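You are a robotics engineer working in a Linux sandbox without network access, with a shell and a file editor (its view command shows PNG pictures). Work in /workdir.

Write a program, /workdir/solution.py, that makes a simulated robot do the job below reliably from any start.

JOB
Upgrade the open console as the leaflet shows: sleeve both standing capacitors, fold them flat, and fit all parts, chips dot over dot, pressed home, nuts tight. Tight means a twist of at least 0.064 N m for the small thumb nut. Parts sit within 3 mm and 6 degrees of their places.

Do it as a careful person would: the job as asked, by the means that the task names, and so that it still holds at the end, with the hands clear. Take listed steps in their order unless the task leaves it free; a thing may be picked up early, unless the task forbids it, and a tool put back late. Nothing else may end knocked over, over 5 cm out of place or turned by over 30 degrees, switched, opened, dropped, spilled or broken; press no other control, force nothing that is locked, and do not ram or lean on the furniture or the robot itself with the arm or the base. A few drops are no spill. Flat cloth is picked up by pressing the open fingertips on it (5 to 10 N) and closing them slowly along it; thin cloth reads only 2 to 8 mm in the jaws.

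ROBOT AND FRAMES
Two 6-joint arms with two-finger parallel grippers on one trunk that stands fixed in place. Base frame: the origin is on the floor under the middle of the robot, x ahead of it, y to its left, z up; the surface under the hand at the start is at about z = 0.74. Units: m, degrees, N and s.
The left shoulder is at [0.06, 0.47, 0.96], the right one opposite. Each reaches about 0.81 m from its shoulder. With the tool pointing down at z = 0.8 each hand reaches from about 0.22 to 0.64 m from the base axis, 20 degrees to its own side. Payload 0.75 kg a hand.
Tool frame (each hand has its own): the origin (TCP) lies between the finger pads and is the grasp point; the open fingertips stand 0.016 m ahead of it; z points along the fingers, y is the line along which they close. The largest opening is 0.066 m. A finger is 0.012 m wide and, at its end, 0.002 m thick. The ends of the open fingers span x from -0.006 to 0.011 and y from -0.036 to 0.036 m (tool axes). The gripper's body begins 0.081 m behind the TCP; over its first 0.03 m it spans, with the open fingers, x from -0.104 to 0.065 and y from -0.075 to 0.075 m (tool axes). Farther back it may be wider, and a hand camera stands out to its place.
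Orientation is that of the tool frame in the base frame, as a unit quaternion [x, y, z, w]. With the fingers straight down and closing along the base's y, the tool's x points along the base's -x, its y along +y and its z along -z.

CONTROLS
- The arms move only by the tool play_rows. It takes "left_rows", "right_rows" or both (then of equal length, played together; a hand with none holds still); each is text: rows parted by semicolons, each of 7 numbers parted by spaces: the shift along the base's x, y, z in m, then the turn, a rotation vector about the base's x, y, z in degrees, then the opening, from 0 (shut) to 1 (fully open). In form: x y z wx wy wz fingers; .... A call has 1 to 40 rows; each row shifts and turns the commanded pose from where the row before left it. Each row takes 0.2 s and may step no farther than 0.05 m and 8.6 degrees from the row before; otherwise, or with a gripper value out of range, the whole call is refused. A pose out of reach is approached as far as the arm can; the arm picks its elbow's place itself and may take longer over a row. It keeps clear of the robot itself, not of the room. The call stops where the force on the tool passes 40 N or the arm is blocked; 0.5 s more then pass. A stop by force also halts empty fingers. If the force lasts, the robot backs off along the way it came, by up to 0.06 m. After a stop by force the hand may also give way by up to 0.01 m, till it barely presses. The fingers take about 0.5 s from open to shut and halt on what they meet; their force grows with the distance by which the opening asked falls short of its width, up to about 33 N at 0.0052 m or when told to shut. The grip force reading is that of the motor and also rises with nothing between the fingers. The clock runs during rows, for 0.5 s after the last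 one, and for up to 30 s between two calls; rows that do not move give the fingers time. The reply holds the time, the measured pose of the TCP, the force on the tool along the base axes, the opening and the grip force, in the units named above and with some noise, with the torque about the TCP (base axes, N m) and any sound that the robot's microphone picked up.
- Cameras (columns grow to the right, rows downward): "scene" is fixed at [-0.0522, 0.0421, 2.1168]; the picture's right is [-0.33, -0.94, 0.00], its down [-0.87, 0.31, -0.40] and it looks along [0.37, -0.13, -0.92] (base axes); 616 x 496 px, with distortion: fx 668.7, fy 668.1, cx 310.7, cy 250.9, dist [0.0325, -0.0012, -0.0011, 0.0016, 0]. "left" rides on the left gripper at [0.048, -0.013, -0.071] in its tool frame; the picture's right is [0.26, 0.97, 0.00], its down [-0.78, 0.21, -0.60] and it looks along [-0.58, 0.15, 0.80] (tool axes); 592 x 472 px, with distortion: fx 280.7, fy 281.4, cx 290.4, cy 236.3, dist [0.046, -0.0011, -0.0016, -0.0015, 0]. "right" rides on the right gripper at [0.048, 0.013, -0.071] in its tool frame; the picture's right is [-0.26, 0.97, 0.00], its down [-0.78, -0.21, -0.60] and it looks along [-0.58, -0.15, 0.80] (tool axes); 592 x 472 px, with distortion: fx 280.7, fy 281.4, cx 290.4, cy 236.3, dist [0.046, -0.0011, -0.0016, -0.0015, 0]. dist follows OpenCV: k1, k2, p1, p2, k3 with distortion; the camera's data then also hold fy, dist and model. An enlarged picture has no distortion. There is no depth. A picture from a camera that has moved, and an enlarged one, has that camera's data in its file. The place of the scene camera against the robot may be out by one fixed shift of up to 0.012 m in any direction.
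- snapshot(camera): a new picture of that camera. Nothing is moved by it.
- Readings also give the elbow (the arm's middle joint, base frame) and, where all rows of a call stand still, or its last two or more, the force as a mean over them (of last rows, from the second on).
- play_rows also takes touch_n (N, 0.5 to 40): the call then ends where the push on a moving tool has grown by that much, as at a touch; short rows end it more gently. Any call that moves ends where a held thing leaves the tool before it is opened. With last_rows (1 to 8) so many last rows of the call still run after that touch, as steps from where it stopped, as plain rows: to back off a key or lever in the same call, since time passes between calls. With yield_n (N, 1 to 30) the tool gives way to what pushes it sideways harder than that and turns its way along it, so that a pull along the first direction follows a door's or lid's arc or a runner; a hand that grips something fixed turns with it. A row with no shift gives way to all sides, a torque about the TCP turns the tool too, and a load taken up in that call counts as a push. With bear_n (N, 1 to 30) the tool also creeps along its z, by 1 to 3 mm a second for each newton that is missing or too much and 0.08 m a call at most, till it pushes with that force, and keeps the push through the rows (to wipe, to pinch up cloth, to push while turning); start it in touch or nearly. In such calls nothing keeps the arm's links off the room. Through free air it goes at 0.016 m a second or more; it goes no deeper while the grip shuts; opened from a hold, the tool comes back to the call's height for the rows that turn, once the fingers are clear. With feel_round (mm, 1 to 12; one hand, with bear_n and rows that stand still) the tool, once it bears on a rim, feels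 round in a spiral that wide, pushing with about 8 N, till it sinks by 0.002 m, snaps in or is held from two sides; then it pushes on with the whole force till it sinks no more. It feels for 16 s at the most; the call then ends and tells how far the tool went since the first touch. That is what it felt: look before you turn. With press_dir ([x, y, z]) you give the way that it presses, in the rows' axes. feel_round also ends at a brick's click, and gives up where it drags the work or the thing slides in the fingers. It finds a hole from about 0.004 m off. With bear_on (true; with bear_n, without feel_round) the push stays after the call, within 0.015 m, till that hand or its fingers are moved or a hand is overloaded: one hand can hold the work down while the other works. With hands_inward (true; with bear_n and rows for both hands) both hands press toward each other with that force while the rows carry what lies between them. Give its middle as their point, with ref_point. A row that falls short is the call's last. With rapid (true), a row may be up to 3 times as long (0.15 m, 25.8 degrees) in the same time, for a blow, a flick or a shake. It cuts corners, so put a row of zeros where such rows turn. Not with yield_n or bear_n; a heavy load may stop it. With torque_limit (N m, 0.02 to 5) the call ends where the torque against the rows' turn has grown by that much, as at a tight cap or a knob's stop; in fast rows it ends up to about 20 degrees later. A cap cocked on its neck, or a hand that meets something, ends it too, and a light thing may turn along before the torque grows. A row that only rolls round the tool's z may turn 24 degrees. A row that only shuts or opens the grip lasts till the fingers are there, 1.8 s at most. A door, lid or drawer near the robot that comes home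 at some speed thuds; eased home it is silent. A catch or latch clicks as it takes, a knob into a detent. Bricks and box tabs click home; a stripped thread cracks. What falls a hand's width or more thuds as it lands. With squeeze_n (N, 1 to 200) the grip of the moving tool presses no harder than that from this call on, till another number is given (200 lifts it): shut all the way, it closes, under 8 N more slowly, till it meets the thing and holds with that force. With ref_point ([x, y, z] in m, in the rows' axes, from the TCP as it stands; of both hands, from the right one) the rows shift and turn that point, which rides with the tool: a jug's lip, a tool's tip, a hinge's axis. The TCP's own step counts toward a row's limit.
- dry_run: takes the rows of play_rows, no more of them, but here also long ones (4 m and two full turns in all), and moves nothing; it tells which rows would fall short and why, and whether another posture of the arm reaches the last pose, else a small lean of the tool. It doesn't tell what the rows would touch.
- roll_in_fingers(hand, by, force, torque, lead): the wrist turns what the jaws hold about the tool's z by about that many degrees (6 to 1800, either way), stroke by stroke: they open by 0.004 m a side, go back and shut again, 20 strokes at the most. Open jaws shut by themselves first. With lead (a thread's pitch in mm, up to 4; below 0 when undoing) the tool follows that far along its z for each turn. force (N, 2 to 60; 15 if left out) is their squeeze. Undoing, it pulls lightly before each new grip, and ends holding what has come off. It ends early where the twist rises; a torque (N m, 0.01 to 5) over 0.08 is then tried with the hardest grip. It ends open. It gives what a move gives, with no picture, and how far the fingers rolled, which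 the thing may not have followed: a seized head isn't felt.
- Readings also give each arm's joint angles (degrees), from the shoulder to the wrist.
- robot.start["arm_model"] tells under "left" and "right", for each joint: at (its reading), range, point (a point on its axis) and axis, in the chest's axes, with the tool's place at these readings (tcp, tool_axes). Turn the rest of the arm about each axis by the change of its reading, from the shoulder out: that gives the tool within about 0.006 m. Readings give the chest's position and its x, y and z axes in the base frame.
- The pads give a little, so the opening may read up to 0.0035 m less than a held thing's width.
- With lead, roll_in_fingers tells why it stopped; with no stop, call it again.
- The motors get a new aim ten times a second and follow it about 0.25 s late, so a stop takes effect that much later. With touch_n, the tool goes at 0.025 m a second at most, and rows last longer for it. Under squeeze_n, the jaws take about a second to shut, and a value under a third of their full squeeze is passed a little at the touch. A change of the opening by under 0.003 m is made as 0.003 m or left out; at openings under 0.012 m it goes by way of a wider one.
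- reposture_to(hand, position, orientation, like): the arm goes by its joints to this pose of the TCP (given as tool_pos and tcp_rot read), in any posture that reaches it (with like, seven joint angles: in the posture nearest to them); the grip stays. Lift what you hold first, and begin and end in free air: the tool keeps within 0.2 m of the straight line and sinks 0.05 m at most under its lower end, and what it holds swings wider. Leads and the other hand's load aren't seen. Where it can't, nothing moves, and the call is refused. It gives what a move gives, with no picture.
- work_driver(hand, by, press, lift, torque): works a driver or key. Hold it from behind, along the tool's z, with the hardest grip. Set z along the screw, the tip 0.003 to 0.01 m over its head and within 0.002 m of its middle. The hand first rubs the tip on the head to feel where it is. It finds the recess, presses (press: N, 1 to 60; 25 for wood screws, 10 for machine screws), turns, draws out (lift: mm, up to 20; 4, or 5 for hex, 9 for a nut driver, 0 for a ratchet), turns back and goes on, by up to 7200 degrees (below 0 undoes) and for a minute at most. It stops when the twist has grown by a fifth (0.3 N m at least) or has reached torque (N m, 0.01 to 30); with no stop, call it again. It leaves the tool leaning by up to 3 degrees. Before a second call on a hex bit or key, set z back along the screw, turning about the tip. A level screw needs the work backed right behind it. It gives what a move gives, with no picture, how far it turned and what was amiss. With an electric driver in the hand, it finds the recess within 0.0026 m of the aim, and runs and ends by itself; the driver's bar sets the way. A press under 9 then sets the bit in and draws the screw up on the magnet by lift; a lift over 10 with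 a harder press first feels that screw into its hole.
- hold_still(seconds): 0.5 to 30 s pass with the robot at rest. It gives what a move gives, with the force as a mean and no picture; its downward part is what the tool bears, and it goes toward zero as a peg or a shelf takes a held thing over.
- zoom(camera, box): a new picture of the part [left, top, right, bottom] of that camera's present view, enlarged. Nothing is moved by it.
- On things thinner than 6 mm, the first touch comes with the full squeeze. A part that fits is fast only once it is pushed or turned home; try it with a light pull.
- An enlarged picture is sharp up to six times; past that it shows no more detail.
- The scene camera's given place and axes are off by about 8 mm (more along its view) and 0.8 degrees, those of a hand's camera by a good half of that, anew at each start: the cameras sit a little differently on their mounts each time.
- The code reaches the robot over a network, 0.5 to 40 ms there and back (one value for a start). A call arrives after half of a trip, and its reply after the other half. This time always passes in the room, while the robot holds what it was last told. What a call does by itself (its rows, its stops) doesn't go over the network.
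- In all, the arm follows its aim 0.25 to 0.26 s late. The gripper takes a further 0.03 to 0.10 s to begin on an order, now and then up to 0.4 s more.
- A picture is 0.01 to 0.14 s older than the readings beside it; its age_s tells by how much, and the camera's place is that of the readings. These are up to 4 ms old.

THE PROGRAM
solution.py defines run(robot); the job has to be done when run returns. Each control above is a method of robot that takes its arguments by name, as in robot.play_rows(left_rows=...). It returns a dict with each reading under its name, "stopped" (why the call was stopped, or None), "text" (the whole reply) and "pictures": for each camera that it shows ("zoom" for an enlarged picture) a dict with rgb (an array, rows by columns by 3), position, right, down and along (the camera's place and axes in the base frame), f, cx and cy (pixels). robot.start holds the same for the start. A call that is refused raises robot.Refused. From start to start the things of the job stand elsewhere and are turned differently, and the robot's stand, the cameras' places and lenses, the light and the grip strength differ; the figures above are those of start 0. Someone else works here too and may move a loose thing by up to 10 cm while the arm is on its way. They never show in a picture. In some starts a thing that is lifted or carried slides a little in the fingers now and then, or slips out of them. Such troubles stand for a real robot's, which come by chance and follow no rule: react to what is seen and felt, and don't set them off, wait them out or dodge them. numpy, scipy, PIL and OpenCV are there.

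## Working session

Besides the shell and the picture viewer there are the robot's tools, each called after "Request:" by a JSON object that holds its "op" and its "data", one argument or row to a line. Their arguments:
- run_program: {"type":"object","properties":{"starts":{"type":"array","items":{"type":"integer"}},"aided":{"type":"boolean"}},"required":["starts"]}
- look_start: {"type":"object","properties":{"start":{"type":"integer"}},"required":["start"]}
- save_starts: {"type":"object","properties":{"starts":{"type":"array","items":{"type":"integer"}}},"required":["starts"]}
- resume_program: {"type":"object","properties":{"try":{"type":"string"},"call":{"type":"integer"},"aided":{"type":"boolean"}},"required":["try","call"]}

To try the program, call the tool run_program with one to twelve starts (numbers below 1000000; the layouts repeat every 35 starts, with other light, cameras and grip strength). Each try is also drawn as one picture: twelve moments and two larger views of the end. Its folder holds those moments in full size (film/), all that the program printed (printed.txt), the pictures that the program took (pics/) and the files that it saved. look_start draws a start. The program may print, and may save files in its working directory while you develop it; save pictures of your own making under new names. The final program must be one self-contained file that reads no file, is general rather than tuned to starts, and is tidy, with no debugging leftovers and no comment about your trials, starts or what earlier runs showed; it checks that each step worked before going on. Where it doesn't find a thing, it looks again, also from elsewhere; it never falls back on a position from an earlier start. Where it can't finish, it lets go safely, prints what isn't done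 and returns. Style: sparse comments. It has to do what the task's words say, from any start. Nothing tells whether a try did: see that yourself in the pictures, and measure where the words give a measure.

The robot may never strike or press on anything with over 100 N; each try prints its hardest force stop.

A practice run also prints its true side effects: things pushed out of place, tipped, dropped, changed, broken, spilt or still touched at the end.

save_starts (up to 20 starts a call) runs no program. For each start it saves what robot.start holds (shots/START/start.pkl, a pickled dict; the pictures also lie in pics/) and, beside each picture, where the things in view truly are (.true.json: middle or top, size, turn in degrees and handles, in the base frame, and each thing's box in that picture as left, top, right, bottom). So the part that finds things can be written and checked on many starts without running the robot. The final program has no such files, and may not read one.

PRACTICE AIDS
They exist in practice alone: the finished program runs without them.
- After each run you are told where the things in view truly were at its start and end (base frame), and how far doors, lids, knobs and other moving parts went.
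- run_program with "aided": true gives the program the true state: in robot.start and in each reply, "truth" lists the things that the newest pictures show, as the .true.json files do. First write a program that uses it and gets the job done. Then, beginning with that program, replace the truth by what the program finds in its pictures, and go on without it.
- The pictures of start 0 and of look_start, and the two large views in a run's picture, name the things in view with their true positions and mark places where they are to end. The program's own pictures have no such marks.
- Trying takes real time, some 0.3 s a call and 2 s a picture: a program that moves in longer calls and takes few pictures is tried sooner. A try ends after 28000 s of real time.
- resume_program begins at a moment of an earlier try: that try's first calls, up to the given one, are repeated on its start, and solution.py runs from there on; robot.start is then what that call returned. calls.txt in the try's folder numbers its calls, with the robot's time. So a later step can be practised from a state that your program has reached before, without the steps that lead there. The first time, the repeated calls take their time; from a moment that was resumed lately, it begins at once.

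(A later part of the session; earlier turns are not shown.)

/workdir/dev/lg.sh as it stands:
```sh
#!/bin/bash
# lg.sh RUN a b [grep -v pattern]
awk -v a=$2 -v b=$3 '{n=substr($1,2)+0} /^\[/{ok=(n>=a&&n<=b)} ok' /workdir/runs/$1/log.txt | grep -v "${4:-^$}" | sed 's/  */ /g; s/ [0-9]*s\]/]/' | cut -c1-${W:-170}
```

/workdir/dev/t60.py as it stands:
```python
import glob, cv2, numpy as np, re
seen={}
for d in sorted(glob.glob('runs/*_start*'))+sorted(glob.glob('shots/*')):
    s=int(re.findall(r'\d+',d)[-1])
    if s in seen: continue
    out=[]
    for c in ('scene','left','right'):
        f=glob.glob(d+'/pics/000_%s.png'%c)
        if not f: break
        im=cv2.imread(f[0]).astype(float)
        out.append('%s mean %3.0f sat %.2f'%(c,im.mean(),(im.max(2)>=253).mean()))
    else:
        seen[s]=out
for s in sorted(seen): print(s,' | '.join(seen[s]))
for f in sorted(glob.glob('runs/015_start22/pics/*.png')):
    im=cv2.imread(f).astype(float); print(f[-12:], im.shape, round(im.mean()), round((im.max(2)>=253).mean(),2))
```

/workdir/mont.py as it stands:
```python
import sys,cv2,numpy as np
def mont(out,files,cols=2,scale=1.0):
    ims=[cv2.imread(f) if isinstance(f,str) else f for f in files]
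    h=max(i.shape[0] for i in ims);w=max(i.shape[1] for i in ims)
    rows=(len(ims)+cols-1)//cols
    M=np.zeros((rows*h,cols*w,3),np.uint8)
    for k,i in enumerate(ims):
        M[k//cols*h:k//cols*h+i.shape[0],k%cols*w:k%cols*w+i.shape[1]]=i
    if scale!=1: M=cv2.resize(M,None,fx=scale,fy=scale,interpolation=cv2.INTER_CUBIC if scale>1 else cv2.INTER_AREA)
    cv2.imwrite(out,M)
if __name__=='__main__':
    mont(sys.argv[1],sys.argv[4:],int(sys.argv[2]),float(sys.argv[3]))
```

Request:
{"op": "save_starts", "data": {
  "starts": [370,371,372,373,374,385,386,387,388,389,390,391,392,393,394,395,396,397,398,399]
}}

```text
shots/370: start.pkl, pics/000_scene.true.json, pics/000_right.true.json, pics/000_left.true.json
shots/371: start.pkl, pics/000_scene.true.json, pics/000_right.true.json, pics/000_left.true.json
shots/372: start.pkl, pics/000_scene.true.json, pics/000_right.true.json, pics/000_left.true.json
shots/373: start.pkl, pics/000_scene.true.json, pics/000_right.true.json, pics/000_left.true.json
shots/374: start.pkl, pics/000_scene.true.json, pics/000_right.true.json, pics/000_left.true.json
shots/385: start.pkl, pics/000_scene.true.json, pics/000_right.true.json, pics/000_left.true.json
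shots/386: start.pkl, pics/000_scene.true.json, pics/000_right.true.json, pics/000_left.true.json
shots/387: start.pkl, pics/000_scene.true.json, pics/000_right.true.json, pics/000_left.true.json
shots/388: start.pkl, pics/000_scene.true.json, pics/000_right.true.json, pics/000_left.true.json
shots/389: start.pkl, pics/000_scene.true.json, pics/000_right.true.json, pics/000_left.true.json
shots/390: start.pkl, pics/000_scene.true.json, pics/000_right.true.json, pics/000_left.true.json
shots/391: start.pkl, pics/000_scene.true.json, pics/000_right.true.json, pics/000_left.true.json
shots/392: start.pkl, pics/000_scene.true.json, pics/000_right.true.json, pics/000_left.true.json
shots/393: start.pkl, pics/000_scene.true.json, pics/000_right.true.json, pics/000_left.true.json
shots/394: start.pkl, pics/000_scene.true.json, pics/000_right.true.json, pics/000_left.true.json
shots/395: start.pkl, pics/000_scene.true.json, pics/000_right.true.json, pics/000_left.true.json
shots/396: start.pkl, pics/000_scene.true.json, pics/000_right.true.json, pics/000_left.true.json
shots/397: start.pkl, pics/000_scene.true.json, pics/000_right.true.json, pics/000_left.true.json
shots/398: start.pkl, pics/000_scene.true.json, pics/000_right.true.json, pics/000_left.true.json
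shots/399: start.pkl, pics/000_scene.true.json, pics/000_right.true.json, pics/000_left.true.json
```

```bash
cd /workdir; python3 dev/t60.py | grep "^[0-9]* scene" | awk '{print $1, $4, $6, $10, $12, $16, $18}' | awk '$5>0.11 || $7>0.11 || $4<92 || $6<92'; python3 dev/t60.py | grep -c "^[0-9]* scene"; python3 dev/sm.py 015_start{10,16,18,1,3,20,21,23,24} 2>&1 | cut -c1-260 | head -150
```

```text
1 150 0.06 156 0.27 140 0.04
11 98 0.00 119 0.00 89 0.00
14 121 0.02 112 0.00 88 0.00
18 112 0.00 137 0.23 109 0.00
22 128 0.00 194 0.50 111 0.03
142 107 0.00 105 0.00 134 0.12
354 134 0.02 152 0.25 129 0.11
366 134 0.00 99 0.00 146 0.14
370 139 0.00 121 0.18 126 0.05
393 115 0.00 139 0.13 109 0.00
96
== 015_start10
Traceback (most recent call last):
  File "/workdir/dev/sm.py", line 10, in <module>
    if w[0]=='plan': line+=f' @{n}:'+re.search(r'(left|right) (final|stage) (\S+)',s).expand(r'\1').upper()[0]+('f' if 'final' in s else 's')+re.search(r'(final|stage) (\S+)',s)[2]
                                     ^^^^^^^^^^^^^^^^^^^^^^^^^^^^^^^^^^^^^^^^^^^^^^^^^^^^^^^
AttributeError: 'NoneType' object has no attribute 'expand'
```

```bash
cd /workdir; sed -i "s/(final|stage) (\\\\S+)/(final|stage)(?: tipped \\\\d+)? +(\\\\S+)/g" dev/sm.py; cat dev/sm.py; python3 dev/sm.py 015_start{10,16,18,1,3,20,21,23,24} 2>&1 | cut -c1-300 | head -190
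```

```text
import sys,re
for run in sys.argv[1:]:
    print('==',run);line='';t0=0
    for l in open(f'/workdir/runs/{run}/log.txt'):
        m=re.match(r'\[(\d+) (\d+)s\] (.*)',l)
        if not m:
            if 'Error' in l or 'File' in l: line+='\n   '+l.strip()[-110:]
            continue
        n,t,s=m.groups();w=s.split()
        if w[0]=='plan': line+=f' @{n}:'+re.search(r'(left|right) (final|stage)(?: tipped \d+)? +(\S+)',s).expand(r'\1').upper()[0]+('f' if 'final' in s else 's')+re.search(r'(final|stage)(?: tipped \d+)? +(\S+)',s)[2]
        elif w[0]=='left': line+=f' left={w[-1]}'
        elif w[0]=='sway': line+='~'
        elif w[0]=='seen': line+=' seen'+s[7:].replace('  ',' ')
        elif w[0]=='press': line+=f' p{w[1]}'+('!' if 'snap' in s else '')
        elif w[0] in('stayed','found','no'): line+=' '+w[0].upper()
        elif w[0]=='slid': line+=' SLID'
        elif w[0]=='study': line+=' st'
        elif w[0]=='stroke': g=w[w.index('drift')-1];line+=' |' if abs(float(g)-13)<2.2 else f' |gap{g}'
        elif w[0]=='twist' and float(w[2])>.13: line+=f' tw{w[2]}'
        elif w[0]=='fold': line+=' fold'+s[5:s.index(']')+1]
        elif w[0]=='in': line+=' in('+re.search(r' (\d\.\d+) \[',s)[1]+')'
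        elif w[0] in('search','look','drag','tight'): line+=' '+w[0].upper()
        elif w[0] in('TROUBLE','CRASH'): line+=f' <<{n} {s[8:90]}>>'
        elif w[0]=='STEP': print(f'{w[1]:>2} {w[2][:6]} {"" if w[-1]=="True" else "FAILED"} {int(t)-t0}s{line}');line='';t0=int(t)
        elif w[0]=='END': print(line,s)
== 015_start10
 0 sleeve  416s DRAG @184:Ls5.32 @205:Rf2.49 left=0.73 seen [-0.43 0.36 1.01] in(0.9)
 1 sleeve  62s @250:Lf2.07 left=1.33 seen [0.39 0.69 1.32] in(0.94)
 2 boot  123s fold[0.66 0.22 0.32 0.26 0.2  0.38] fold[0.85 0.32 0.17 0.26 0.26 0.19] @321:Lf2.41 left=0.35 p10 p18 <<358 stopped in row 3 (left hand): the force on the tool passed its limit at 40 N (the >> p12 p20!
 3 memory  209s @381:Lf1.66~~ left=2.79 p10 p18 p24 in(0.78) p12 p20 p27 in(0.38) in(0.41) in(0.41) st @447:Ls3.0 @468:Rf0.75~ left=1.38 p10 p18 p24 in(0.75) p12 p20!
 4 memory  70s @522:Rf0.9 left=0.32 p10 p18 p24 in(0.73) p12!
 5 spacer  52s @575:Rf0.67 left=-0.38 seen [-0.46 0.44 -0.44] in(0.78)
 6 spacer  46s @618:Rf0.53 left=-0.66 seen [-0.42 0.34 -0.31] in(0.81)
 7 upgrad  49s @659:Rf0.32~ left=0.55 p10 p18!
 8 thumb  187s @697:Rf0.82 left=2.33 STAYED | | | | | | tw0.15 tw0.14 tw0.15 | tw0.16 tw0.24 tw0.2
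 9 thumb  224s @817:Rf0.4 <<820 the thumb nut does not lie as it seemed to>> st LOOK @826:Rf0.48 left=5.15 STAYED | | | | | | | tw0.14 tw0.14 tw0.15 tw0.25 tw0.23 tw0.15 tw0.22 tw0.18
10 graphi  130s @959:Rf1.25~ left=2.36 p10 p18 p24 in(0.27) in(0.35) in(0.39) st @1006:Rf0.55 left=1.57 p10 p18 p24 in(0.77) p12 p20!
11 modula  50s @1057:Lf1.08~ left=0.95 p10!
12 heat  133s SEARCH @1146:Rf1.47~~ left=1.2 seen [-0.17 0.24 0.63] in(0.57)
13 jack  48s @1189:Rf0.25 left=1.73 p10!
14 cartri  51s @1223:Rf0.6~~ left=0.6 seen [-0.  -0.03 0.88] in(0.91)
 in(0.52) in(0.9) END [] cpu 322 s, 369 MB
== 015_start16
 0 sleeve  262s @126:Lf2.33 TIGHT left=1.17 seen [0.63 0.8 1.09] in(0.9)
 1 sleeve  63s @173:Rf2.53 left=1.74 seen [-0.21 1.03 1.68] in(0.87)
 2 boot  82s fold[0.85 0.43 0.18 0.22 0.21 0.19] fold[0.67 0.33 0.17 0.22 0.2  0.29] @241:Lf0.81 left=0.72 p10 p18!
 3 memory  77s @275:Lf0.66~~ left=2.7 p10 p18 p24 in(0.73) p12 p20!
 4 memory  58s @330:Lf0.6 <<333 the memory chip does not lie as it seemed to>> st @336:Lf0.73 left=-0.23 p10 p18!
 5 spacer  81s @371:Rf0.56~~ left=9.74 left=-2.01 seen [-1.07 1.22 -2.01] in(0.85)
 6 spacer  49s @434:Rf0.45 left=-0.64 seen [-0.6  0.15 -0.59] in(0.84)
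 7 upgrad  56s @476:Rf0.33~~ left=1.76 p10 p18 p24!
 8 thumb  200s @514:Rf0.5 left=4.25 STAYED | | | | | | | tw0.19 tw0.14 tw0.2 tw0.15 tw0.24 tw0.21
 9 thumb  202s @636:Rf0.4 SLID left=4.29 STAYED | | | | | | | tw0.17 tw0.16 tw0.15 tw0.25 tw0.21
10 graphi  45s @760:Rf0.5 left=-0.2 p10 p18 p24!
11 modula  45s @797:Lf0.24 left=0.4 p10!
12 heat  57s @835:Lf0.79~~ left=0.12 seen [0.04 0.41 0.89] in(0.57)
13 jack  47s @879:Rf0.17 left=1.05 p10 p18!
14 cartri  50s @915:Rf0.3~~ left=0.64 seen [-0.38 0.44 0.88] in(0.95)
 in(0.51) in(0.95) END [] cpu 234 s, 361 MB
== 015_start18
 0 sleeve  276s @129:Lf3.22~ left=1.2 seen [-0.33 -0.42 1.49] in(0.87)
 1 sleeve  73s @176:Lf2.49~~ left=0.67 seen [-0.26 0.02 0.69] in(0.8)
 2 boot  192s fold[0.52 0.47 0.16 0.17 0.3  0.2 ] fold[0.89 0.62 0.39 0.2  0.29 0.16] @247:Lf2.06 <<251 the boot chip does not lie as it seemed to>> st LOOK @257:Lf1.49 <<276 the console is not where it was>> @293:Lf1.48 left=0.69 p10 p18 p24 in(0.71) p12 p20!
 3 memory  133s @349:Ls2.9 @369:Ls3.27 @389:Rf1.26 left=0.45 p10 p18 p24 in(0.79) p12 p20!
 4 memory  63s @444:Rf1.22 left=1.97 p10 p18 p24 in(0.71) p12 p20!
 5 spacer  54s @495:Rf0.69~~ left=7.57 seen [ 0.13 -0.51 6.86] in(0.89)
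 6 spacer  53s @536:Lf0.83 left=-0.93 seen [-0.44 -0.32 -0.48] in(0.73)
 7 upgrad  46s @577:Rf0.69 left=1.45 p10 p18!
 8 thumb  196s @613:Rf0.58 left=3.1 STAYED | | | | | | tw0.14 tw0.16 tw0.14 | tw0.15 tw0.14 tw0.17 tw0.17 tw0.25 tw0.2
 9 thumb  205s @736:Rf1.43 left=2.93 STAYED | | | | | | | tw0.16 tw0.2 tw0.17 tw0.2 tw0.27 tw0.27
10 graphi  69s @866:Rf1.18 left=0.96 p10 p18 p24 in(0.86) p12 p20!
11 modula  50s @917:Lf1.75 left=1.07 p10!
12 heat  74s st @956:Lf0.94~~ left=9.11 left=-0.49 seen [-0.24 -0.13 -0.83] in(0.54)
13 jack  83s @1018:Rs2.48 @1039:Lf0.59 left=1.7 p10!
14 cartri  44s @1074:Rf0.27 left=0.09 seen [ 0.37 -0.41 0.15] in(0.94)
 in(0.58) in(0.94) END [] cpu 278 s, 369 MB
== 015_start1
 0 sleeve  270s @129:Lf2.19~ left=0.12 SLID seen [0.54 0.29 0.68] in(0.9)
 1 sleeve  103s @176:Ls5.28 @198:Lf2.1 left=1.77 seen [0.47 0.66 1.24] in(0.95)
 2 boot  193s fold[0.64 0.13 0.29 0.28 0.34 0.28] fold[0.67 0.27 0.24 0.22 0.35 0.28] @263:Ls7.77 st @286:Ls2.31 @306:Lf1.47 left=0.36 p10 p18 p24 in(0.72) p12 p20!
 3 memory  119s @361:Ls3.05 <<363 out of reach>> st @372:Ls4.01 st @395:Lf0.88 left=0.54 p10!
 4 memory  107s st @431:Ls2.29 <<434 the memory chip does not lie as it seemed to>> st LOOK @442:Ls2.15 <<445 the memory chip lies the other way round>> @447:Lf2.38 left=1.57 p10 p18 p24 in(0.71) p12!
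 5 spacer  54s @498:Rf0.65~ left=-0.55 seen [-0.31 0.65 -0.5 ] in(0.84)
 6 spacer  47s @542:Rf0.5 left=-1.53 seen [-0.45 0.62 -0.68] in(0.87)
 7 upgrad  50s @585:Rf0.32~ left=1.55 p10!
 8 thumb  189s @621:Rf0.69 left=4.55 STAYED | | | | | | tw0.17 tw0.14 tw0.15 tw0.19 | tw0.16 tw0.29 tw0.34
 9 thumb  197s @741:Rf0.38 left=4.55 STAYED | | | | | | | tw0.15 tw0.26 tw0.22 tw0.22 tw0.21
10 graphi  63s @866:Rf0.55 left=1.42 p10 p18 p24 in(0.83) p12 p20!
11 modula  58s st @921:Lf0.52~ left=0.98 p10!
12 heat  55s @957:Lf1.93~~ left=3.2 seen [0.11 0.22 2.72] in(0.59)
13 jack  51s @998:Rf0.16~ left=1.31 p10 p18!
14 cartri  41s @1036:Rf0.52 left=-0.16 seen [-0.33 0.56 0.33] in(0.95)
 in(0.56) in(0.96) END [] cpu 320 s, 379 MB
== 015_start3
 0 sleeve  364s DRAG DRAG DRAG DRAG DRAG DRAG @215:Lf2.62~ left=1.02 seen [0.5 0.27 1.13] in(0.94)
 1 sleeve  70s @261:Lf2.29~ left=0.62 seen [0.33 0.52 0.7 ] in(0.81)
 2 boot  145s fold[0.86 0.25 0.2  0.22 0.23 0.23] fold[0.69 0.25 0.22 0.25 0.25 0.26] @334:Ls2.39 @355:Rf0.57 left=0.21 p10 p18 p24 in(0.75) p12!
 3 memory  59s @409:Rf1.23 left=2.21 p10 p18 p24 in(0.78) p12!
 4 memory  203s @459:Ls9.85 st @483:Ls6.71 st @506:Ls2.23 st @529:Lf1.3~ left=0.96 p10 p18 p24 in(0.73) p12 p20!
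 5 spacer  52s @581:Rf0.68 left=-0.2 seen [-0.17 0.52 -0.28] in(0.82)
 6 spacer  46s @624:Rf0.47 left=-0.74 seen [-0.46 0.33 -0.53] in(0.82)
 7 upgrad  48s @663:Rf0.3 left=1.22 p10!
 8 thumb  195s @700:Rf0.63 left=4.67 STAYED | | | | | | | tw0.18 tw0.15 tw0.22 tw0.2
 9 thumb  256s @822:Rf0.39 left=4.22 seen [-1.49 1.07 6.57] <<857 stopped in row 25 (right hand): the held thing left the tool; the commanded pose i>> st FOUND | | | | | | | tw0.17 tw0.16 | tw0.14 tw0.16 tw0.2 tw0.14 tw0.23 tw0.2
10 graphi  38s @987:Rf0.48 left=0.91 p10 p18!
11 modula  52s @1021:Lf2.4~ left=0.41 p10!
12 heat  109s @1058:Ls2.46 @1082:Rf0.98~~ left=-0.32 seen [-0.33 0.15 -0.27] in(0.58)
13 jack  48s @1128:Rf0.19~ left=1.84 p10!
14 cartri  55s @1163:Rf0.41~~ left=1.35 seen [-0.27 0.03 1.4 ] in(0.95)
 in(0.59) in(0.95) END [] cpu 279 s, 372 MB
== 015_start20
 0 sleeve  370s @170:Lf2.38 left=0.55 seen [0.19 0.86 0.58] in(0.89)
 1 sleeve  55s @216:Lf2.83 left=0.23 seen [0.52 0.34 0.61] in(0.9)
 2 boot  282s fold[0.71 0.46 0.31 0.28 0.26 0.28] fold[0.72 0.61 0.41 0.28 0.29 0.23] @283:Ls9.85 st @306:Ls7.07 SLID st @329:Ls7.24 st @352:Ls2.29 @372:Lf1.69 left=1.69 p10 p18 p24 in(0.8) p12 p20!
 3 memory  71s @427:Lf0.83 left=0.66 p10 p18 p24 in(0.81) p12!
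 4 memory  63s @480:Lf0.6 <<484 the memory chip does not lie as it seemed to>> st LOOK @490:Lf0.6 left=1.83 p10 p18!
 5 spacer  50s @523:Rf0.7 left=-0.63 seen [-0.19 0.68 -0.62] in(0.81)
 6 spacer  89s @564:Rs0.28 @587:Rf0.5 left=-0.26 seen [-0.35 0.42 -0.53] in(0.86)
 7 upgrad  51s @630:Rf0.4~ left=1.33 p10!
 8 thumb  217s @666:Rf0.67 left=2.68 seen [-1.69 0.69 6.23] <<702 out of reach>> <<705 stopped in row 3 (right hand): the held thing left the tool; the commanded pose is>> st FOUND | | | | | | | tw0.15 tw0.2 tw0.17 tw0.19 tw0.18
 9 thumb  208s @805:Rf0.41 SLID left=5.37 seen [ 0.1  0.53 13.22] STAYED | | | | | | | tw0.14 tw0.21 tw0.19
10 graphi  42s @932:Rf0.53 left=0.04 p10 p18!
11 modula  45s @964:Lf0.59 left=0.87 p10!
12 heat  63s @999:Lf1.47~~ left=2.19 seen [-0.34 -0.53 1.49] in(0.53)
13 jack  87s @1041:Rs2.32 @1062:Rf0.6~ left=1.41 p10 p18!
14 cartri  46s @1099:Rf0.47~ left=0.61 seen [-0.28 -0.03 0.61] in(0.97)
 in(0.54) in(0.97) END [] cpu 356 s, 367 MB
== 015_start21
 0 sleeve  378s @169:Lf2.21~ left=1.16 seen [0.59 0.86 1.12] in(0.94)
 1 sleeve  1165s @215:Lf2.27 <<218 the sleeve does not lie as it seemed to>> st @222:Rs4.88 <<225 the sleeve does not lie as it seemed to>> st LOOK @243:Rs0.25 SEARCH st SEARCH st SEARCH SEARCH st SEARCH TIGHT SEARCH @604:Ls4.93 @624:Lf2.17 left=0.53 seen [0.49 0.7 0.57] in(0.96)
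 2 boot  188s fold[0.65 0.17 0.25 0.25 0.24 0.25] fold[0.61 0.25 0.2  0.26 0.3  0.26] @691:Lf2.8~ left=-1.53 p10 p18 p24 in(0.63) p12 p20 p27 in(0.75) in(0.76) in(0.7) st @756:Rf0.55 left=0.32 p10 p18 p24 in(0.66) p12!
 3 memory  47s @810:Lf0.99 left=-0.19 p10 p18!
 4 memory  41s @846:Lf1.06 left=-0.21 p10!
 5 spacer  55s @881:Rf0.72 left=-0.52 seen [-0.47 0.21 -0.38] in(0.81)
 6 spacer  52s @922:Rf0.7 left=-0.71 seen [-0.72 0.19 -0.53] in(0.87)
 7 upgrad  47s @965:Rf0.36 left=0.63 p10 p18!
 8 thumb  194s @1003:Rf0.64 left=4.95 STAYED | | | | | | tw0.15 | tw0.15 tw0.16 tw0.15 tw0.18 tw0.18 tw0.15 tw0.14
 9 thumb  200s @1125:Rf0.44 left=4.23 STAYED | | | | | | | tw0.2 tw0.22 tw0.29 tw0.27
10 graphi  63s @1251:Rf0.53 left=0.51 p10 p18 p24 in(0.82) p12 p20!
11 modula  56s @1302:Lf0.55~~ left=3.34 p10 p18!
12 heat  44s @1339:Lf1.5 left=-0.23 seen [ 0.48 0.4 -0.27] in(0.66)
13 jack  48s @1381:Rf1.16 left=1.83 p10 p18!
14 cartri  47s @1414:Rf0.46 left=0.35 seen [-0.36 0.42 0.32] in(0.95)
 in(0.56) in(0.94) END [] cpu 963 s, 289 MB
== 015_start23
 0 sleeve  522s @171:Rs0.38 <<175 the graphics chip does not lie as it seemed to>> st @178:Ls0.36 <<182 the graphics chip does not lie as it seemed to>> st @185:Ls0.43 DRAG @222:Lf2.35 <<226 the sleeve does not lie as it seemed to>> st @231:Lf2.38~~ left=0.43 seen [-0.48 0.62 0.41] in(0.92)
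 1 sleeve  76s @281:Lf2.63 <<284 the sleeve does not lie as it seemed to>> st @289:Lf3.09 left=0.38 seen [-0.59 1.04 0.62] in(0.87)
 2 boot  98s fold[0.65 0.22 0.23 0.28 0.3  0.27] fold[0.89 0.42 0.23 0.28 0.36 0.29] @357:Lf1.16 <<361 the boot chip lies the other way round>> @361:Lf1.08 <<364 the boot chip lies the other way round>> @364:Lf1.05 left=-0.5 p10 p18!
 3 memory FAILED 680s @399:Ls7.07 TIGHT @420:Rf1.47~~ left=1.99 p10 p18 p24 in(0.73) p12 p20 p27 in(0.62) p12 p20 p30 in(0.63) p12 p20 <<511 stopped in row 5 (right hand): the force on the tool passed its limit at 40 N (the>> p12 p20 p30 in(0.58) in(0.65) in(0.56) st LOOK NO st NO st NO @554:Ls8.88 
 4 memory  283s st SEARCH @801:Lf2.34 left=1.69 p10 p18 p24 in(0.7) p12 p20!
 5 spacer  60s @854:Rf2.38~ left=-0.3 seen [-0.45 -0.35 -0.5 ] in(0.82)
 6 spacer  52s @899:Rf0.57 left=-0.18 seen [-0.08 0.04 -0.29] in(0.86)
 7 upgrad  44s @941:Rf0.63 left=1.22 p10!
 8 thumb  197s @977:Rf0.79 left=3.13 STAYED | | | | | | tw0.16 tw0.15 tw0.18 tw0.19 | tw0.3 tw0.26
 9 thumb  209s @1101:Rf0.39~ left=4.64 STAYED | | | | | | | tw0.18 tw0.16 tw0.2 tw0.24 tw0.22
10 graphi  42s @1226:Rf1.44 left=0.68 p10 p18!
11 modula  83s @1260:Ls2.6 @1281:Rf1.07 left=-0.01 p10!
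12 heat  100s @1317:Ls1.98 @1338:Rf0.43~~ left=-0.39 seen [-0.49 -0.98 -0.14] in(0.68)
13 jack  43s @1385:Rf0.5 left=1.26 p10 p18!
14 cartri  47s @1420:Rf0.19 left=0.04 seen [-0.39 -0.26 0.31] in(0.95)
 3 memory  211s in(0.57) in(0.95) st st SEARCH @1547:Rf1.57 left=0.81 p10 p18!
 END [] cpu 875 s, 393 MB
== 015_start24
 0 sleeve  364s @171:Lf2.98 left=0.75 seen [0.47 1.03 0.54] in(0.86)
 1 sleeve  57s @218:Lf2.4 left=1.12 seen [0.22 0.46 1.24] in(0.9)
 2 boot  121s fold[0.8  0.34 0.25 0.26 0.23 0.3 ] fold[0.69 0.24 0.23 0.27 0.38 0.3 ] @285:Lf1.42 <<288 the boot chip does not lie as it seemed to>> st @291:Lf1.4 left=0.51 p10 p18 p24 in(0.84) p12 p20!
 3 memory  66s @345:Lf0.99 left=1.6 p10 p18 p24 in(0.82) p12 p20!
 4 memory  47s @396:Lf0.98~ left=1.17 p10 p18!
 5 spacer  52s @431:Rf0.66 left=-0.55 seen [-0.53 0.47 -0.44] in(0.86)
 6 spacer  47s @473:Rf0.43 left=-0.79 seen [-0.24 0.79 -1.01] in(0.85)
 7 upgrad  46s @516:Rf0.43 left=0.97 p10 p18!
 8 thumb  194s @553:Rf0.61 left=4.48 STAYED | | | | | | tw0.15 tw0.15 tw0.15 | tw0.16 tw0.19
 9 thumb  200s @673:Rf0.44 left=3.87 seen [-0.84 0.76 5.29] | | | | | | | tw0.14 tw0.24 tw0.29 tw0.21 tw0.21
10 graphi  40s @804:Rf0.52 left=-0.84 p10 p18!
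11 modula  58s @838:Lf0.55~~ left=1.28 p10!
12 heat  125s st SEARCH @931:Lf1.4 left=-0.67 seen [ 0.51 0.45 -0.28] in(0.61)
13 jack  53s @972:Rf0.16 left=1.19 p10 p18!
14 cartri  61s @1011:Rf0.44~~ left=0.42 seen [-0.39 0.26 0.45] in(0.93)
 in(0.4) in(0.92) END [] cpu 310 s, 288 MB
```

```bash
cd /workdir; W=220 dev/lg.sh 015_start21 215 604 "descend|feel" | head -70; grep -n -A18 "survey" runs/015_start21/log.txt | grep sleeve; cat dev/pm.sh
```

```text
[215] console 0.82 437.46 [-0.22 0.27 0.04 0.13 -0.11 0.02]
[215] in place sleeve 0.94 [ 1.2 -0.4 0.43] 2.14 None
[215] STEP 0 sleeve True
[215] plan sleeve left final 2.27 0.87 0.1 1.3 tip [-2.36 0. 14.81] z [-0.79 0. 0.61] y [-0. -1. -0.]
[218] confirm sleeve 0.24 [-0.81 2.83 -9.82 -0.01 -0. 0. ] own -81.48 -0.39 [] False
[218] TROUBLE the sleeve does not lie as it seemed to
[222] study sleeve [306.67 -70.83 745. ] sleeve [314.21 -67.84 749.16] up -0.01 worth 32 like 1.58 False;
[222] plan sleeve right stage 4.88 0.18 1.2 0.16 tip [ 0.07 -0.05 13. ] z [-0.79 0.61 0. ] y [0. 0. 1.]
[225] confirm sleeve 0.49 [-0.92 0.37 0.01 0.05 -0.25 0. ] own 0.0 0.0 [('boot chip', 131), ('boot chip', 94), ('boot chip', 131), ('boot chip', 94), ('graphics chip', 61)] True
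[225] TROUBLE the sleeve does not lie as it seemed to
[228] study sleeve [314.21 -67.84 745. ]
[228] look round sleeve [314.21 -67.84 749.16]
[243] plan upgrade card right stage 0.25 0.07 0.07 0.1 tip [0. 0. 6.5] z [ 0. 0. -1.] y [-0. -1. -0.]
[246] confirm upgrade card 0.85 [ 0.51 -0.34 0.01 0.49 -0.15 -0.08] own 4292.99 0.94 [('upgrade card', 2520), ('upgrade card', 2223), ('upgrade card', 2866), ('upgrade card', 2987)] False
[249] refit upgrade card 0.87 [ 0.12 0.11 0.25 -0.12 -0.05 0.05]
[250] descend 13.9 [-0.39 -0.36 0.07]
[251] descend 3 [ 0.19 -0.24 -1.16]
[252] descend 0 [-0.44 -0.7 -0.51]
[252] at grasp 15.05 [-0.44 -0.7 -0.51]
[253] gripped 39.1 40.0 13.3
[257] held 0.77 626.82 [ 0.07 0.02 -0.06 -0.71 -0.02 0.08] 39.1
[258] descend 10 [-1.4 0.02 -1.2 ]
[259] descend 3 [ 0.07 -0.14 -0.82]
[260] descend -1.5 [0.52 0.04 1.91]
[266] search sleeve 1 32
[351] study sleeve [579.04 315.61 745. ] boot chip [578.88 302.31 752.99] up 0.88 worth 751 like 1.10 True;
[351] search sleeve 1 5
[369] study sleeve [585.37 314.77 745. ] boot chip [579.38 302.27 753.12] up 0.88 worth 462 like 0.72 True;
[369] search sleeve 2 6
[388] search sleeve 3 14
[435] study sleeve [289.27 150.28 745. ] memory chip [286.68 129.76 743.58] up 1.00 worth 498 like 0.81 True;
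[435] search sleeve 4 27
[439] tight travel 200.0 0.0 0.0 [203.48 194.43]
[520] search sleeve 5 32
[604] plan sleeve left stage 4.93 0.17 1.24 0.15 tip [ 2.5 0.8 13. ] z [0. 1. 0.] y [0. 0. 1.]
33-    sleeve [396.04 163.96 749.07] up 0.00 worth 495 like 1.54 False 
38-    sleeve [306.67 -70.83 755.03] up 0.03 worth 94 like 0.65 False 
#!/bin/bash
# pm.sh RUN a b [cols scale pattern]
cd /workdir; python3 mont.py /tmp/m.png ${4:-4} ${5:-0.62} $(ls runs/$1/dbg/*.jpg | grep "${6:-jpg}" | awk -F/ -v a=$2 -v b=$3 '{n=substr($NF,1,4)+0} n>=a&&n<=b')
```

```bash
cd /workdir; dev/pm.sh 015_start21 215 272 5 0.6; ls runs/015_start21/dbg | awk -F_ '$1>=215 && $1<=272' | tr '\n' ' '
```

```text
0215_seat.jpg 0218_confirm.jpg 0222_look.jpg 0225_confirm.jpg 0228_look.jpg 0231_look.jpg 0234_look.jpg 0237_look.jpg 0240_look.jpg 0243_look.jpg 0246_confirm.jpg 0249_refit.jpg 0257_held.jpg 0266_look.jpg 0269_look.jpg 0272_look.jpg 
```

View /tmp/m.png

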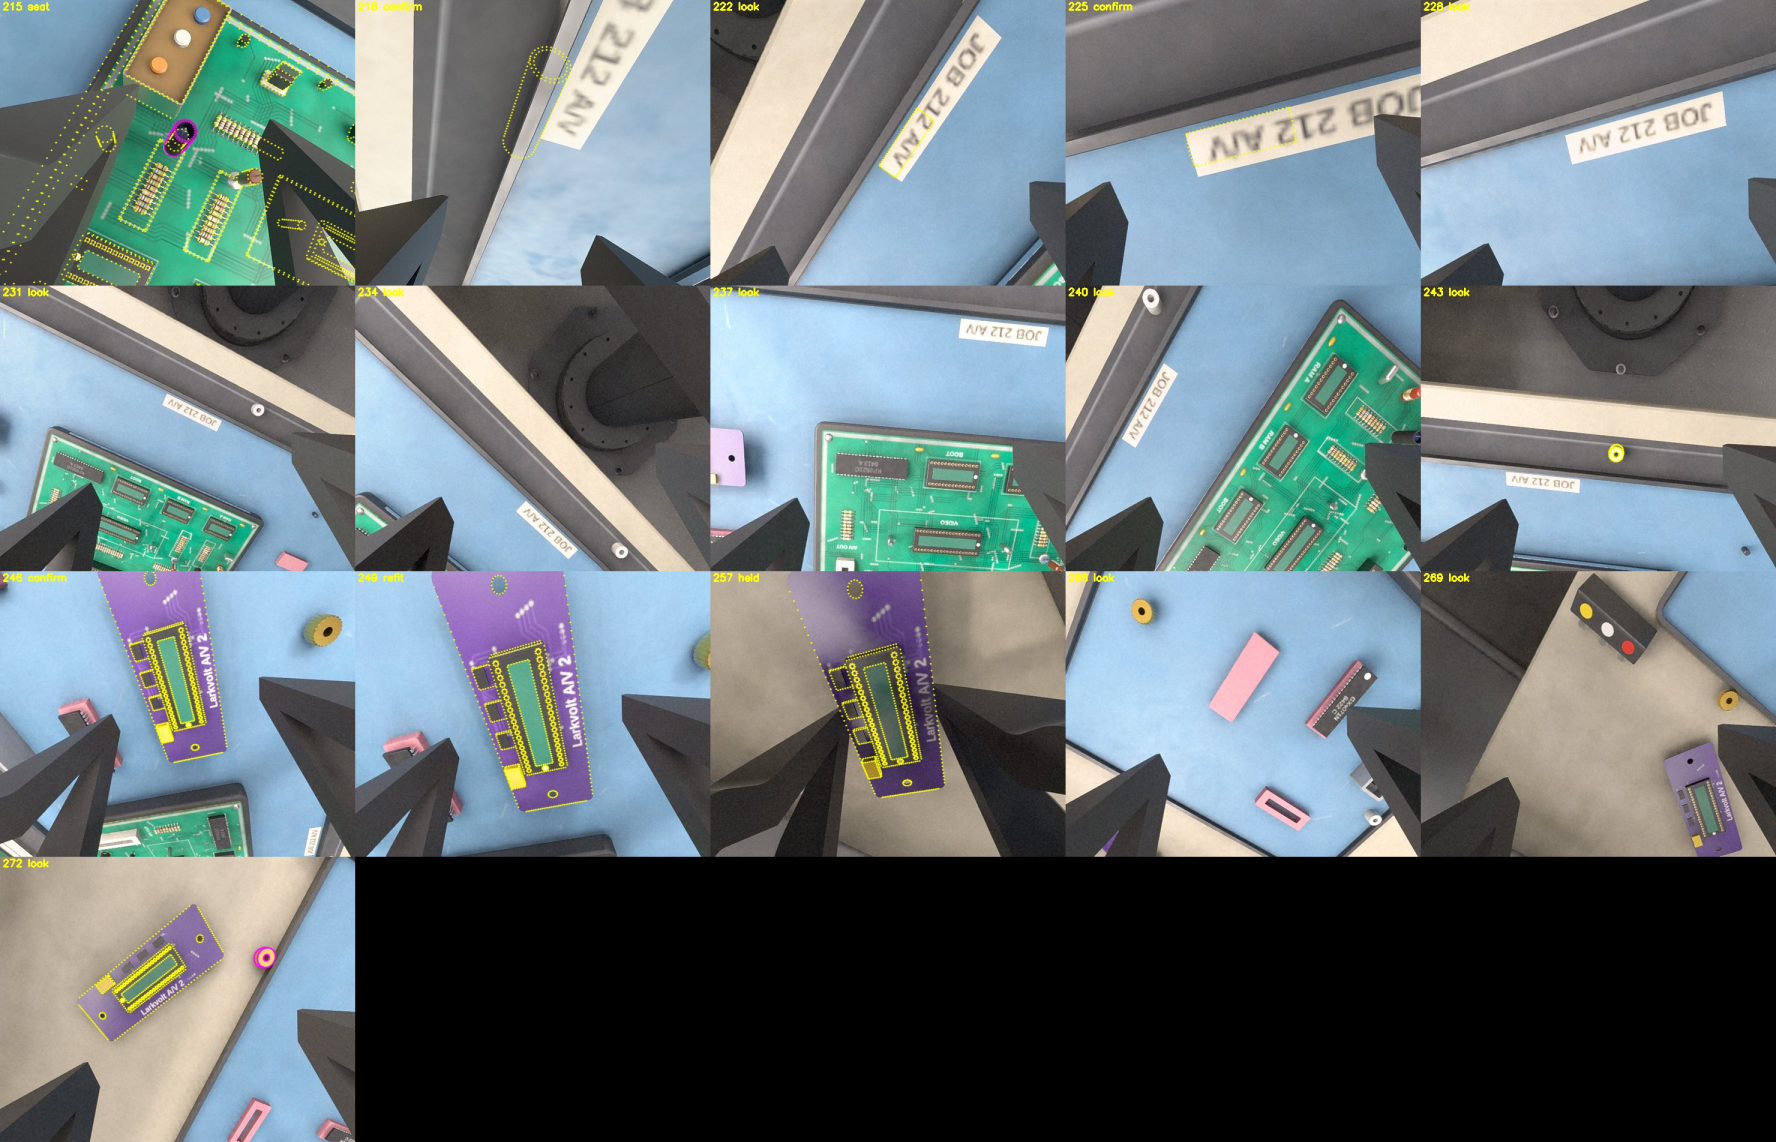

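```bash
cd /workdir; W=220 dev/lg.sh 015_start21 598 626 "descend|feel" | head -30; sed -n 22,45p runs/015_start21/log.txt | cut -c1-150; dev/pm.sh 015_start21 600 612 3 0.9; cat dev/crops.py dev/lk.py
```

```text
[604] plan sleeve left stage 4.93 0.17 1.24 0.15 tip [ 2.5 0.8 13. ] z [0. 1. 0.] y [0. 0. 1.]
[607] confirm sleeve 0.92 [ 0.7 -0.68 -0.74 0.04 -0.34 0. ] own 423.25 1.57 [('boot chip', 102), ('boot chip', 102), ('memory chip', 99), ('memory chip', 99)] False
[610] refit sleeve 0.91 [-0. -0.22 -0.32 -0.11 0.09 -0. ]
[611] descend 9.09 [ 1.3 -0.27 0.29]
[612] descend 3 [ 1.55 -0.63 1.02]
[613] descend 0 [0.97 0.33 0.22]
[613] at grasp 4.18 [0.97 0.33 0.22]
[614] gripped 25.8 26.0 6.5
[618] held 0.98 56.0 [-0.37 0.04 -0.35 0.04 0.57 0.11] 25.8
[619] descend 10 [0.27 0.35 0.44]
[620] descend 3 [-0.08 0.79 -0.71]
[621] descend -1.5 [0.07 1.15 2.06]
[624] plan sleeve left final 2.17 1.08 0.23 0.85 tip [ 0.87 0. 12.13] z [-0.71 0. 0.71] y [-0. -1. -0.]
[125 182s] strips [] 14
[169 309s] survey 
    upgrade card [ 420.26 -282.93  761.55] up 1.00 worth 5505 like 1.07 False 
    jack block [ 289.13 -427.12  747.99] up 0.77 worth 2432 like 1.33 False 
    cartridge guide [ 554.76 -256.85  758.08] up 1.00 worth 1722 like 0.77 False 
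    modulator lid [515.06 246.23 757.25] up 1.00 worth 1702 like 0.96 False 
    graphics chip [ 490.17 -252.27  756.89] up 1.00 worth 983 like 0.91 True 
    memory chip [402.17 294.8  748.98] up 1.00 worth 906 like 1.36 True 
    heat sink [582.92 157.93 757.59] up 1.00 worth 705 like 1.05 False 
    boot chip [577.94 302.08 752.65] up 0.88 worth 629 like 0.92 True 
    memory chip [286.68 129.76 743.58] up 1.00 worth 498 like 0.81 True 
    sleeve [396.04 163.96 749.07] up 0.00 worth 495 like 1.54 False 
    spacer [284.67  10.05 745.74] up 1.00 worth 468 like 3.50 True 
    thumb nut [ 343.17 -286.68  751.44] up 1.00 worth 467 like 2.45 True 
    spacer [ 590.24 -309.91  750.67] up 1.00 worth 439 like 3.09 True 
    thumb nut [ 386.14 -415.51  746.39] up 1.00 worth 374 like 1.72 True 
    sleeve [306.67 -70.83 755.03] up 0.03 worth 94 like 0.65 False 
    heat sink [515.3  318.93 752.5 ] up 1.00 worth 370 like 0.59 False 
    graphics chip [525.1  315.92 752.97] up 0.88 worth 390 like 0.54 False 
    graphics chip [525.03 315.98 752.92] up 0.88 worth 425 like 0.58 True 
    graphics chip [527.69 317.22 744.15] up -1.00 worth 416 like 0.54 False 
    graphics chip [527.69 317.22 744.15] up -1.00 worth 416 like 0.54 False 
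    heat sink [515.14 319.79 752.57] up 1.00 worth 443 like 0.66 False 
    boot chip [310.75 -43.38 748.9 ] up -1.00 worth 178 like 0.80 False
"""crops.py RUN x y z [size] [nmax] : crops of all pictures that show a point"""
import sys; sys.path[:0]=['/workdir/dev','/workdir/src']
from lk import *
run=sys.argv[1];P=np.array(sys.argv[2:5],float);size=float(sys.argv[5]) if len(sys.argv)>5 else 90
lo,hi=(int(sys.argv[6]),int(sys.argv[7])) if len(sys.argv)>7 else (0,1e9)
cams,looks,_,_=info(run);ims=[];c=[]
for n,v in cams.items():
    if not lo<=n<=hi: continue
    L=apply(inv(v['cam']),P)
    if L[2]<20: continue
    u=L[:2]/L[2]*v['f']+[v['cx'],v['cy']]
    if 10<u[0]<580 and 10<u[1]<460: c.append((v['f']/L[2],n,u))
seen={l['seen']:l for l in looks}
c=[x for x in c if x[1] in seen] or c
for s,n,u in sorted(sorted(c,key=lambda x:-x[0])[:12],key=lambda x:x[1]):
    view=view_of(run,cams[n]);im=bright(view);h=size*s/2
    M=np.array([[150/h,0,150-u[0]*150/h],[0,150/h,150-u[1]*150/h]])
    im=cv2.warpAffine(im,M,(300,300),flags=cv2.INTER_CUBIC)
    d=norm((seen[n]['point']-P)[:2]) if n in seen else -1
    ray=unit(P-view.camera[:3,3])
    cv2.putText(im,f'{n} s{s:.1f} d{d:.0f}/{seen[n]["radius"] if n in seen else 0} {np.degrees(np.arccos(-ray[2])):.0f}deg',(2,14),0,.5,(0,255,255),1);ims.append(im)
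sheet(ims,'/tmp/m.png',4,(300,300))
"""bench state and view for a 'look' record or any picture of a run"""
import sys; sys.path[:0]=['/workdir/dev','/workdir/src']
from dv import *
from aid import *
import re
@functools.lru_cache(None)
def info(run):
    V=views(run);L=open(f'/workdir/runs/{run}/log.txt').read()
    steps=[(int(a),int(b)) for a,b in re.findall(r'\[(\d+) \d+s\] STEP (\d+) [a-z ]+ True',L)]
    folds=[int(a) for a in re.findall(r'\[(\d+) \d+s\] fold ',L)]
    return {v['n']:v for v in V if 'cam' in v},[v for v in V if v.get('tag')=='look'],steps,folds
@functools.lru_cache(None)
def old_leaflet(run):
    cams,looks,_,_=info(run);mat=looks[0]['mat']
    return leaflet_on(mat,[view_of(run,cams[l['seen']]) for l in looks[:21] if l['point'][0]>mat[0,3]+65])
def bench_at(run,n):
    cams,looks,steps,folds=info(run)
    st=min(looks,key=lambda l:abs(l['n']-n)+(0 if l['seen']==n else .5)+1000*(l['seen']!=n and any(m['seen']==n for m in looks)))
    b=offline(int(run.split('start')[1])%35 if int(run.split('start')[1])%35<20 else 0);b.loose=[];b.console,b.tray,b.mat=st['console'],st['tray'],st['mat']
    b.leaflet=st['leaflet'] if 'leaflet' in st else old_leaflet(run)
    b.folded=[sum(f<n for f in folds)>k for k in(0,1)]
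    for at,k in steps:
        if at<=n:
            p=Part(STEPS[k][0],None);p.seat=shift(STEPS[k][1])
            if k<2 and b.folded[k]: p.seat=b.capacitor(k)@shift(0,0,2)
            p.pose=b.console@p.seat;b.fitted.append(p)
    return b,view_of(run,cams[n]),st
def brief(p): return f'{p.kind.name[:8]} {np.round(p.middle).astype(int)} up{p.pose[2,2]:.2f} w{p.worth:.0f} l{p.likeness:.2f}{"D" if p.dotted else ""}'
def sheet(ims,out,cols=4,size=(370,295)):
    ims=[cv2.resize(i,size,interpolation=cv2.INTER_AREA) for i in ims];ims+=[ims[0]*0]*(-len(ims)%cols)
    cv2.imwrite(out,np.vstack([np.hstack(ims[i:i+cols]) for i in range(0,len(ims),cols)]))
def bright(v): return np.ascontiguousarray((255*(v.rgb[...,::-1]/255.)**.75).astype(np.uint8))
```

View /tmp/m.png

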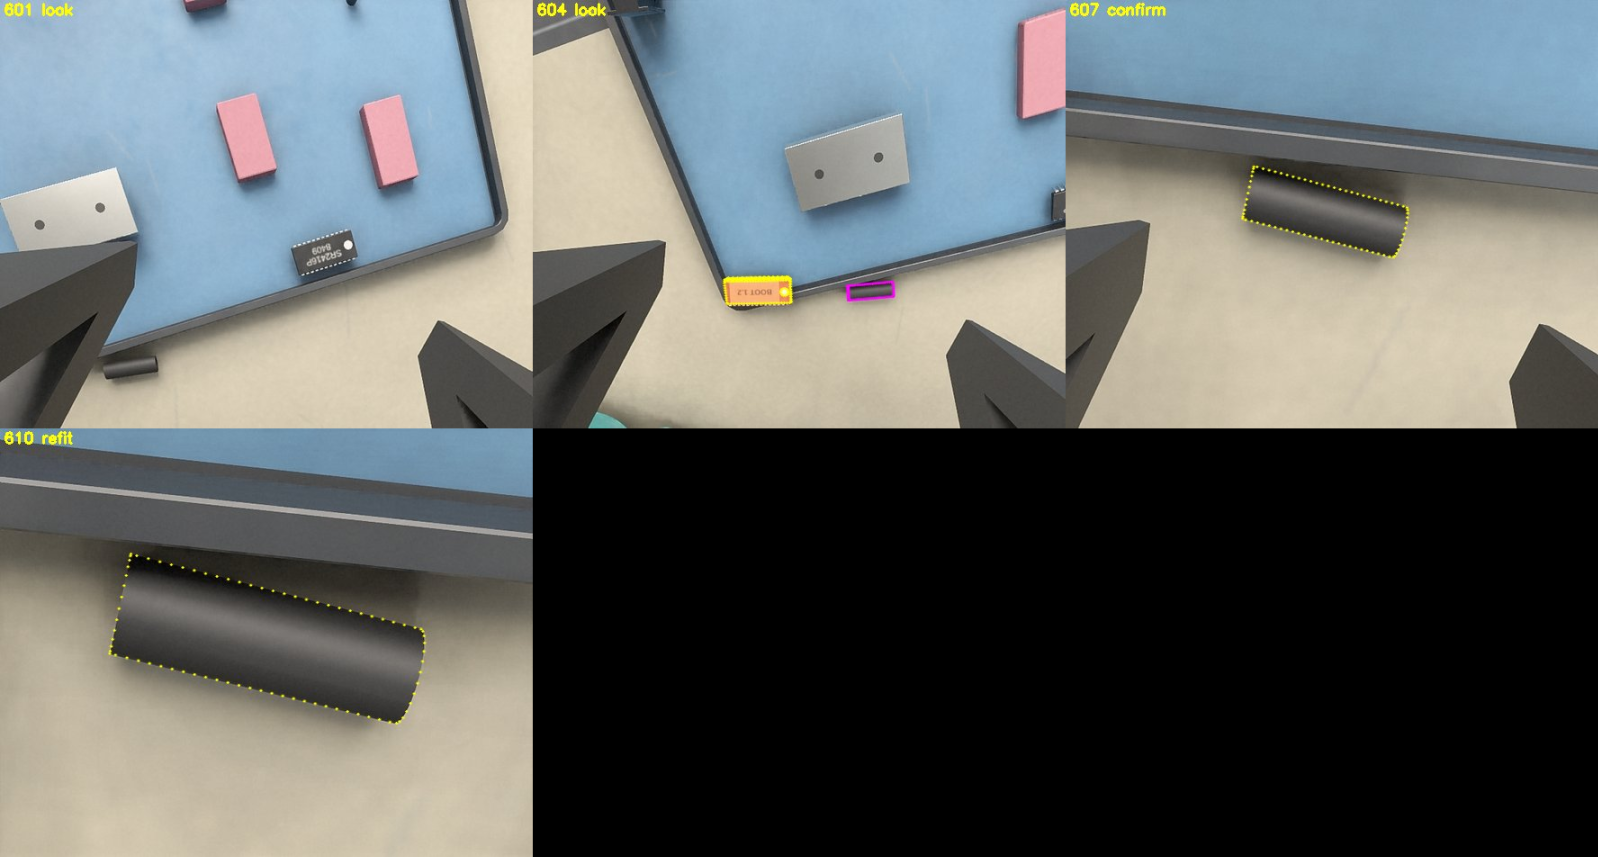

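```bash
cd /workdir; ls -t dev/*.py | head -30 | while read f; do echo "$f: $(head -3 $f | cut -c1-140 | tr '\n' ' ')"; done; grep -l "take_in" dev/*.py
```

```text
dev/sm.py: import sys,re for run in sys.argv[1:]:     print('==',run);line='';t0=0 
dev/t60.py: import glob, cv2, numpy as np, re seen={} for d in sorted(glob.glob('runs/*_start*'))+sorted(glob.glob('shots/*')): 
dev/t58.py: import sys; sys.path[:0]=['/workdir/dev','/workdir/src'] from lk import * import glob,os,time,spy 
dev/lk.py: """bench state and view for a 'look' record or any picture of a run""" import sys; sys.path[:0]=['/workdir/dev','/workdir/src'] from dv import * 
dev/e62.py: import sys; sys.path.insert(0,'/workdir/dev') from ed import * sub('g_sight',"mat=self.mat, console=self.console, seen=view.n)","mat=self.mat, leaflet=self.leaflet, console=self.console, seen=view.n)") 
dev/t57.py: import sys; sys.path[:0]=['/workdir/dev','/workdir/src'] from lk import * import glob,os,time 
dev/t56.py: import sys; sys.path[:0]=['/workdir/dev','/workdir/src'] from lk import * import time 
dev/e61.py: import sys; sys.path.insert(0,'/workdir/dev') from ed import * sub('c_models',"""3.8, tip=(0, 0, TIP))""","""3.8, tip=(0, 0, TIP), props=[rot(EY, 65 * DEG)])""") 
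dev/t55.py: import sys; sys.path[:0]=['/workdir/dev','/workdir/src'] from lk import * import time 
dev/t54.py: import sys; sys.path[:0]=['/workdir/dev','/workdir/src'] from aid import * import time,spy 
dev/t53.py: import sys; sys.path[:0]=['/workdir/dev','/workdir/src'] from lk import * import glob,os,time 
dev/e60.py: import sys; sys.path.insert(0,'/workdir/dev') from ed import * sub('c_models',"""TABLE_TOP, MAT = box((-198, 215), 1040, (-5, -5), 0, 'beige')""","""TABLE_TOP, MAT = box((-198, 250), 1040, (-5, -5), 0, ' 
dev/t52.py: import sys; sys.path[:0]=['/workdir/dev','/workdir/src'] from lk import * import glob,os,time 
dev/t51.py: import sys; sys.path[:0]=['/workdir/dev','/workdir/src'] from lk import * from scipy.optimize import least_squares 
dev/t50.py: import sys; sys.path[:0]=['/workdir/dev','/workdir/src'] from lk import * import glob,os 
dev/mock.py: """kinematic stand-in for the robot: smoke tests of the control flow only""" import sys; sys.path[:0]=['/workdir/dev','/workdir/src'] from aid import * 
dev/t44.py: from mock import * import spy;L=[];spy.log=lambda *a:L.append(a) np.set_printoptions(precision=0,suppress=True) 
dev/t43.py: from mock import * import spy;spy.log=lambda *a:print(*a) if a[0] in('stroke','stand up','drag','dragged','search','TROUBLE','tight travel') else None np.set_printoptions(precision=1,suppress=True) 
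dev/ed.py: def sub(f,a,b,n=1):     f=f if '/' in f else '/workdir/src/'+f+'.py'*(not f.endswith('.py'))     s=open(f).read();assert s.count(a)>=1,(f,'missing',a);assert n==0 or s.count(a)==n,(f,s.count(a),a);open(f,'w').write(s.replace(a,b)) 
dev/t42.py: from lk import * import sys cases=[] 
dev/t41.py: import sys; sys.path[:0]=['/workdir/dev','/workdir/src'] from lk import * from j_job import * 
dev/t40.py: import sys; sys.path[:0]=['/workdir/dev','/workdir/src'] from lk import * from j_job import * 
dev/t39.py: import sys; sys.path[:0]=['/workdir/dev','/workdir/src'] from dv import * from e_room import * 
dev/t38.py: import re,sys,glob for f in sorted(glob.glob(f'/workdir/runs/{sys.argv[1]}_*/log.txt')):     L=[re.sub(r'\s+',' ',l) for l in open(f)];run=f.split('/')[-2][4:] 
dev/t37.py: import sys; sys.path[:0]=['/workdir/dev','/workdir/src'] from dv import * from d_arm import * 
dev/t36.py: import sys; sys.path[:0]=['/workdir/dev','/workdir/src'] from lk import * from j_job import * 
dev/crops.py: """crops.py RUN x y z [size] [nmax] : crops of all pictures that show a point""" import sys; sys.path[:0]=['/workdir/dev','/workdir/src'] from lk import * 
dev/t35.py: """all look pictures of the 012 runs with the new Sight: nuts and spacers, and clues on the console""" from lk import * import g_paint,time 
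dev/t34.py: from lk import * import g_paint,time from i_hands import * 
dev/t33.py: from t31 import * crops=[] for run,c in (('188',[298,140,744]),('84',[316,20,750]),('84',[322,-43,744]),('50',[474,-431,754]),('39',[541,-476,746]),('210',[330,314,744 
dev/t43.py
```

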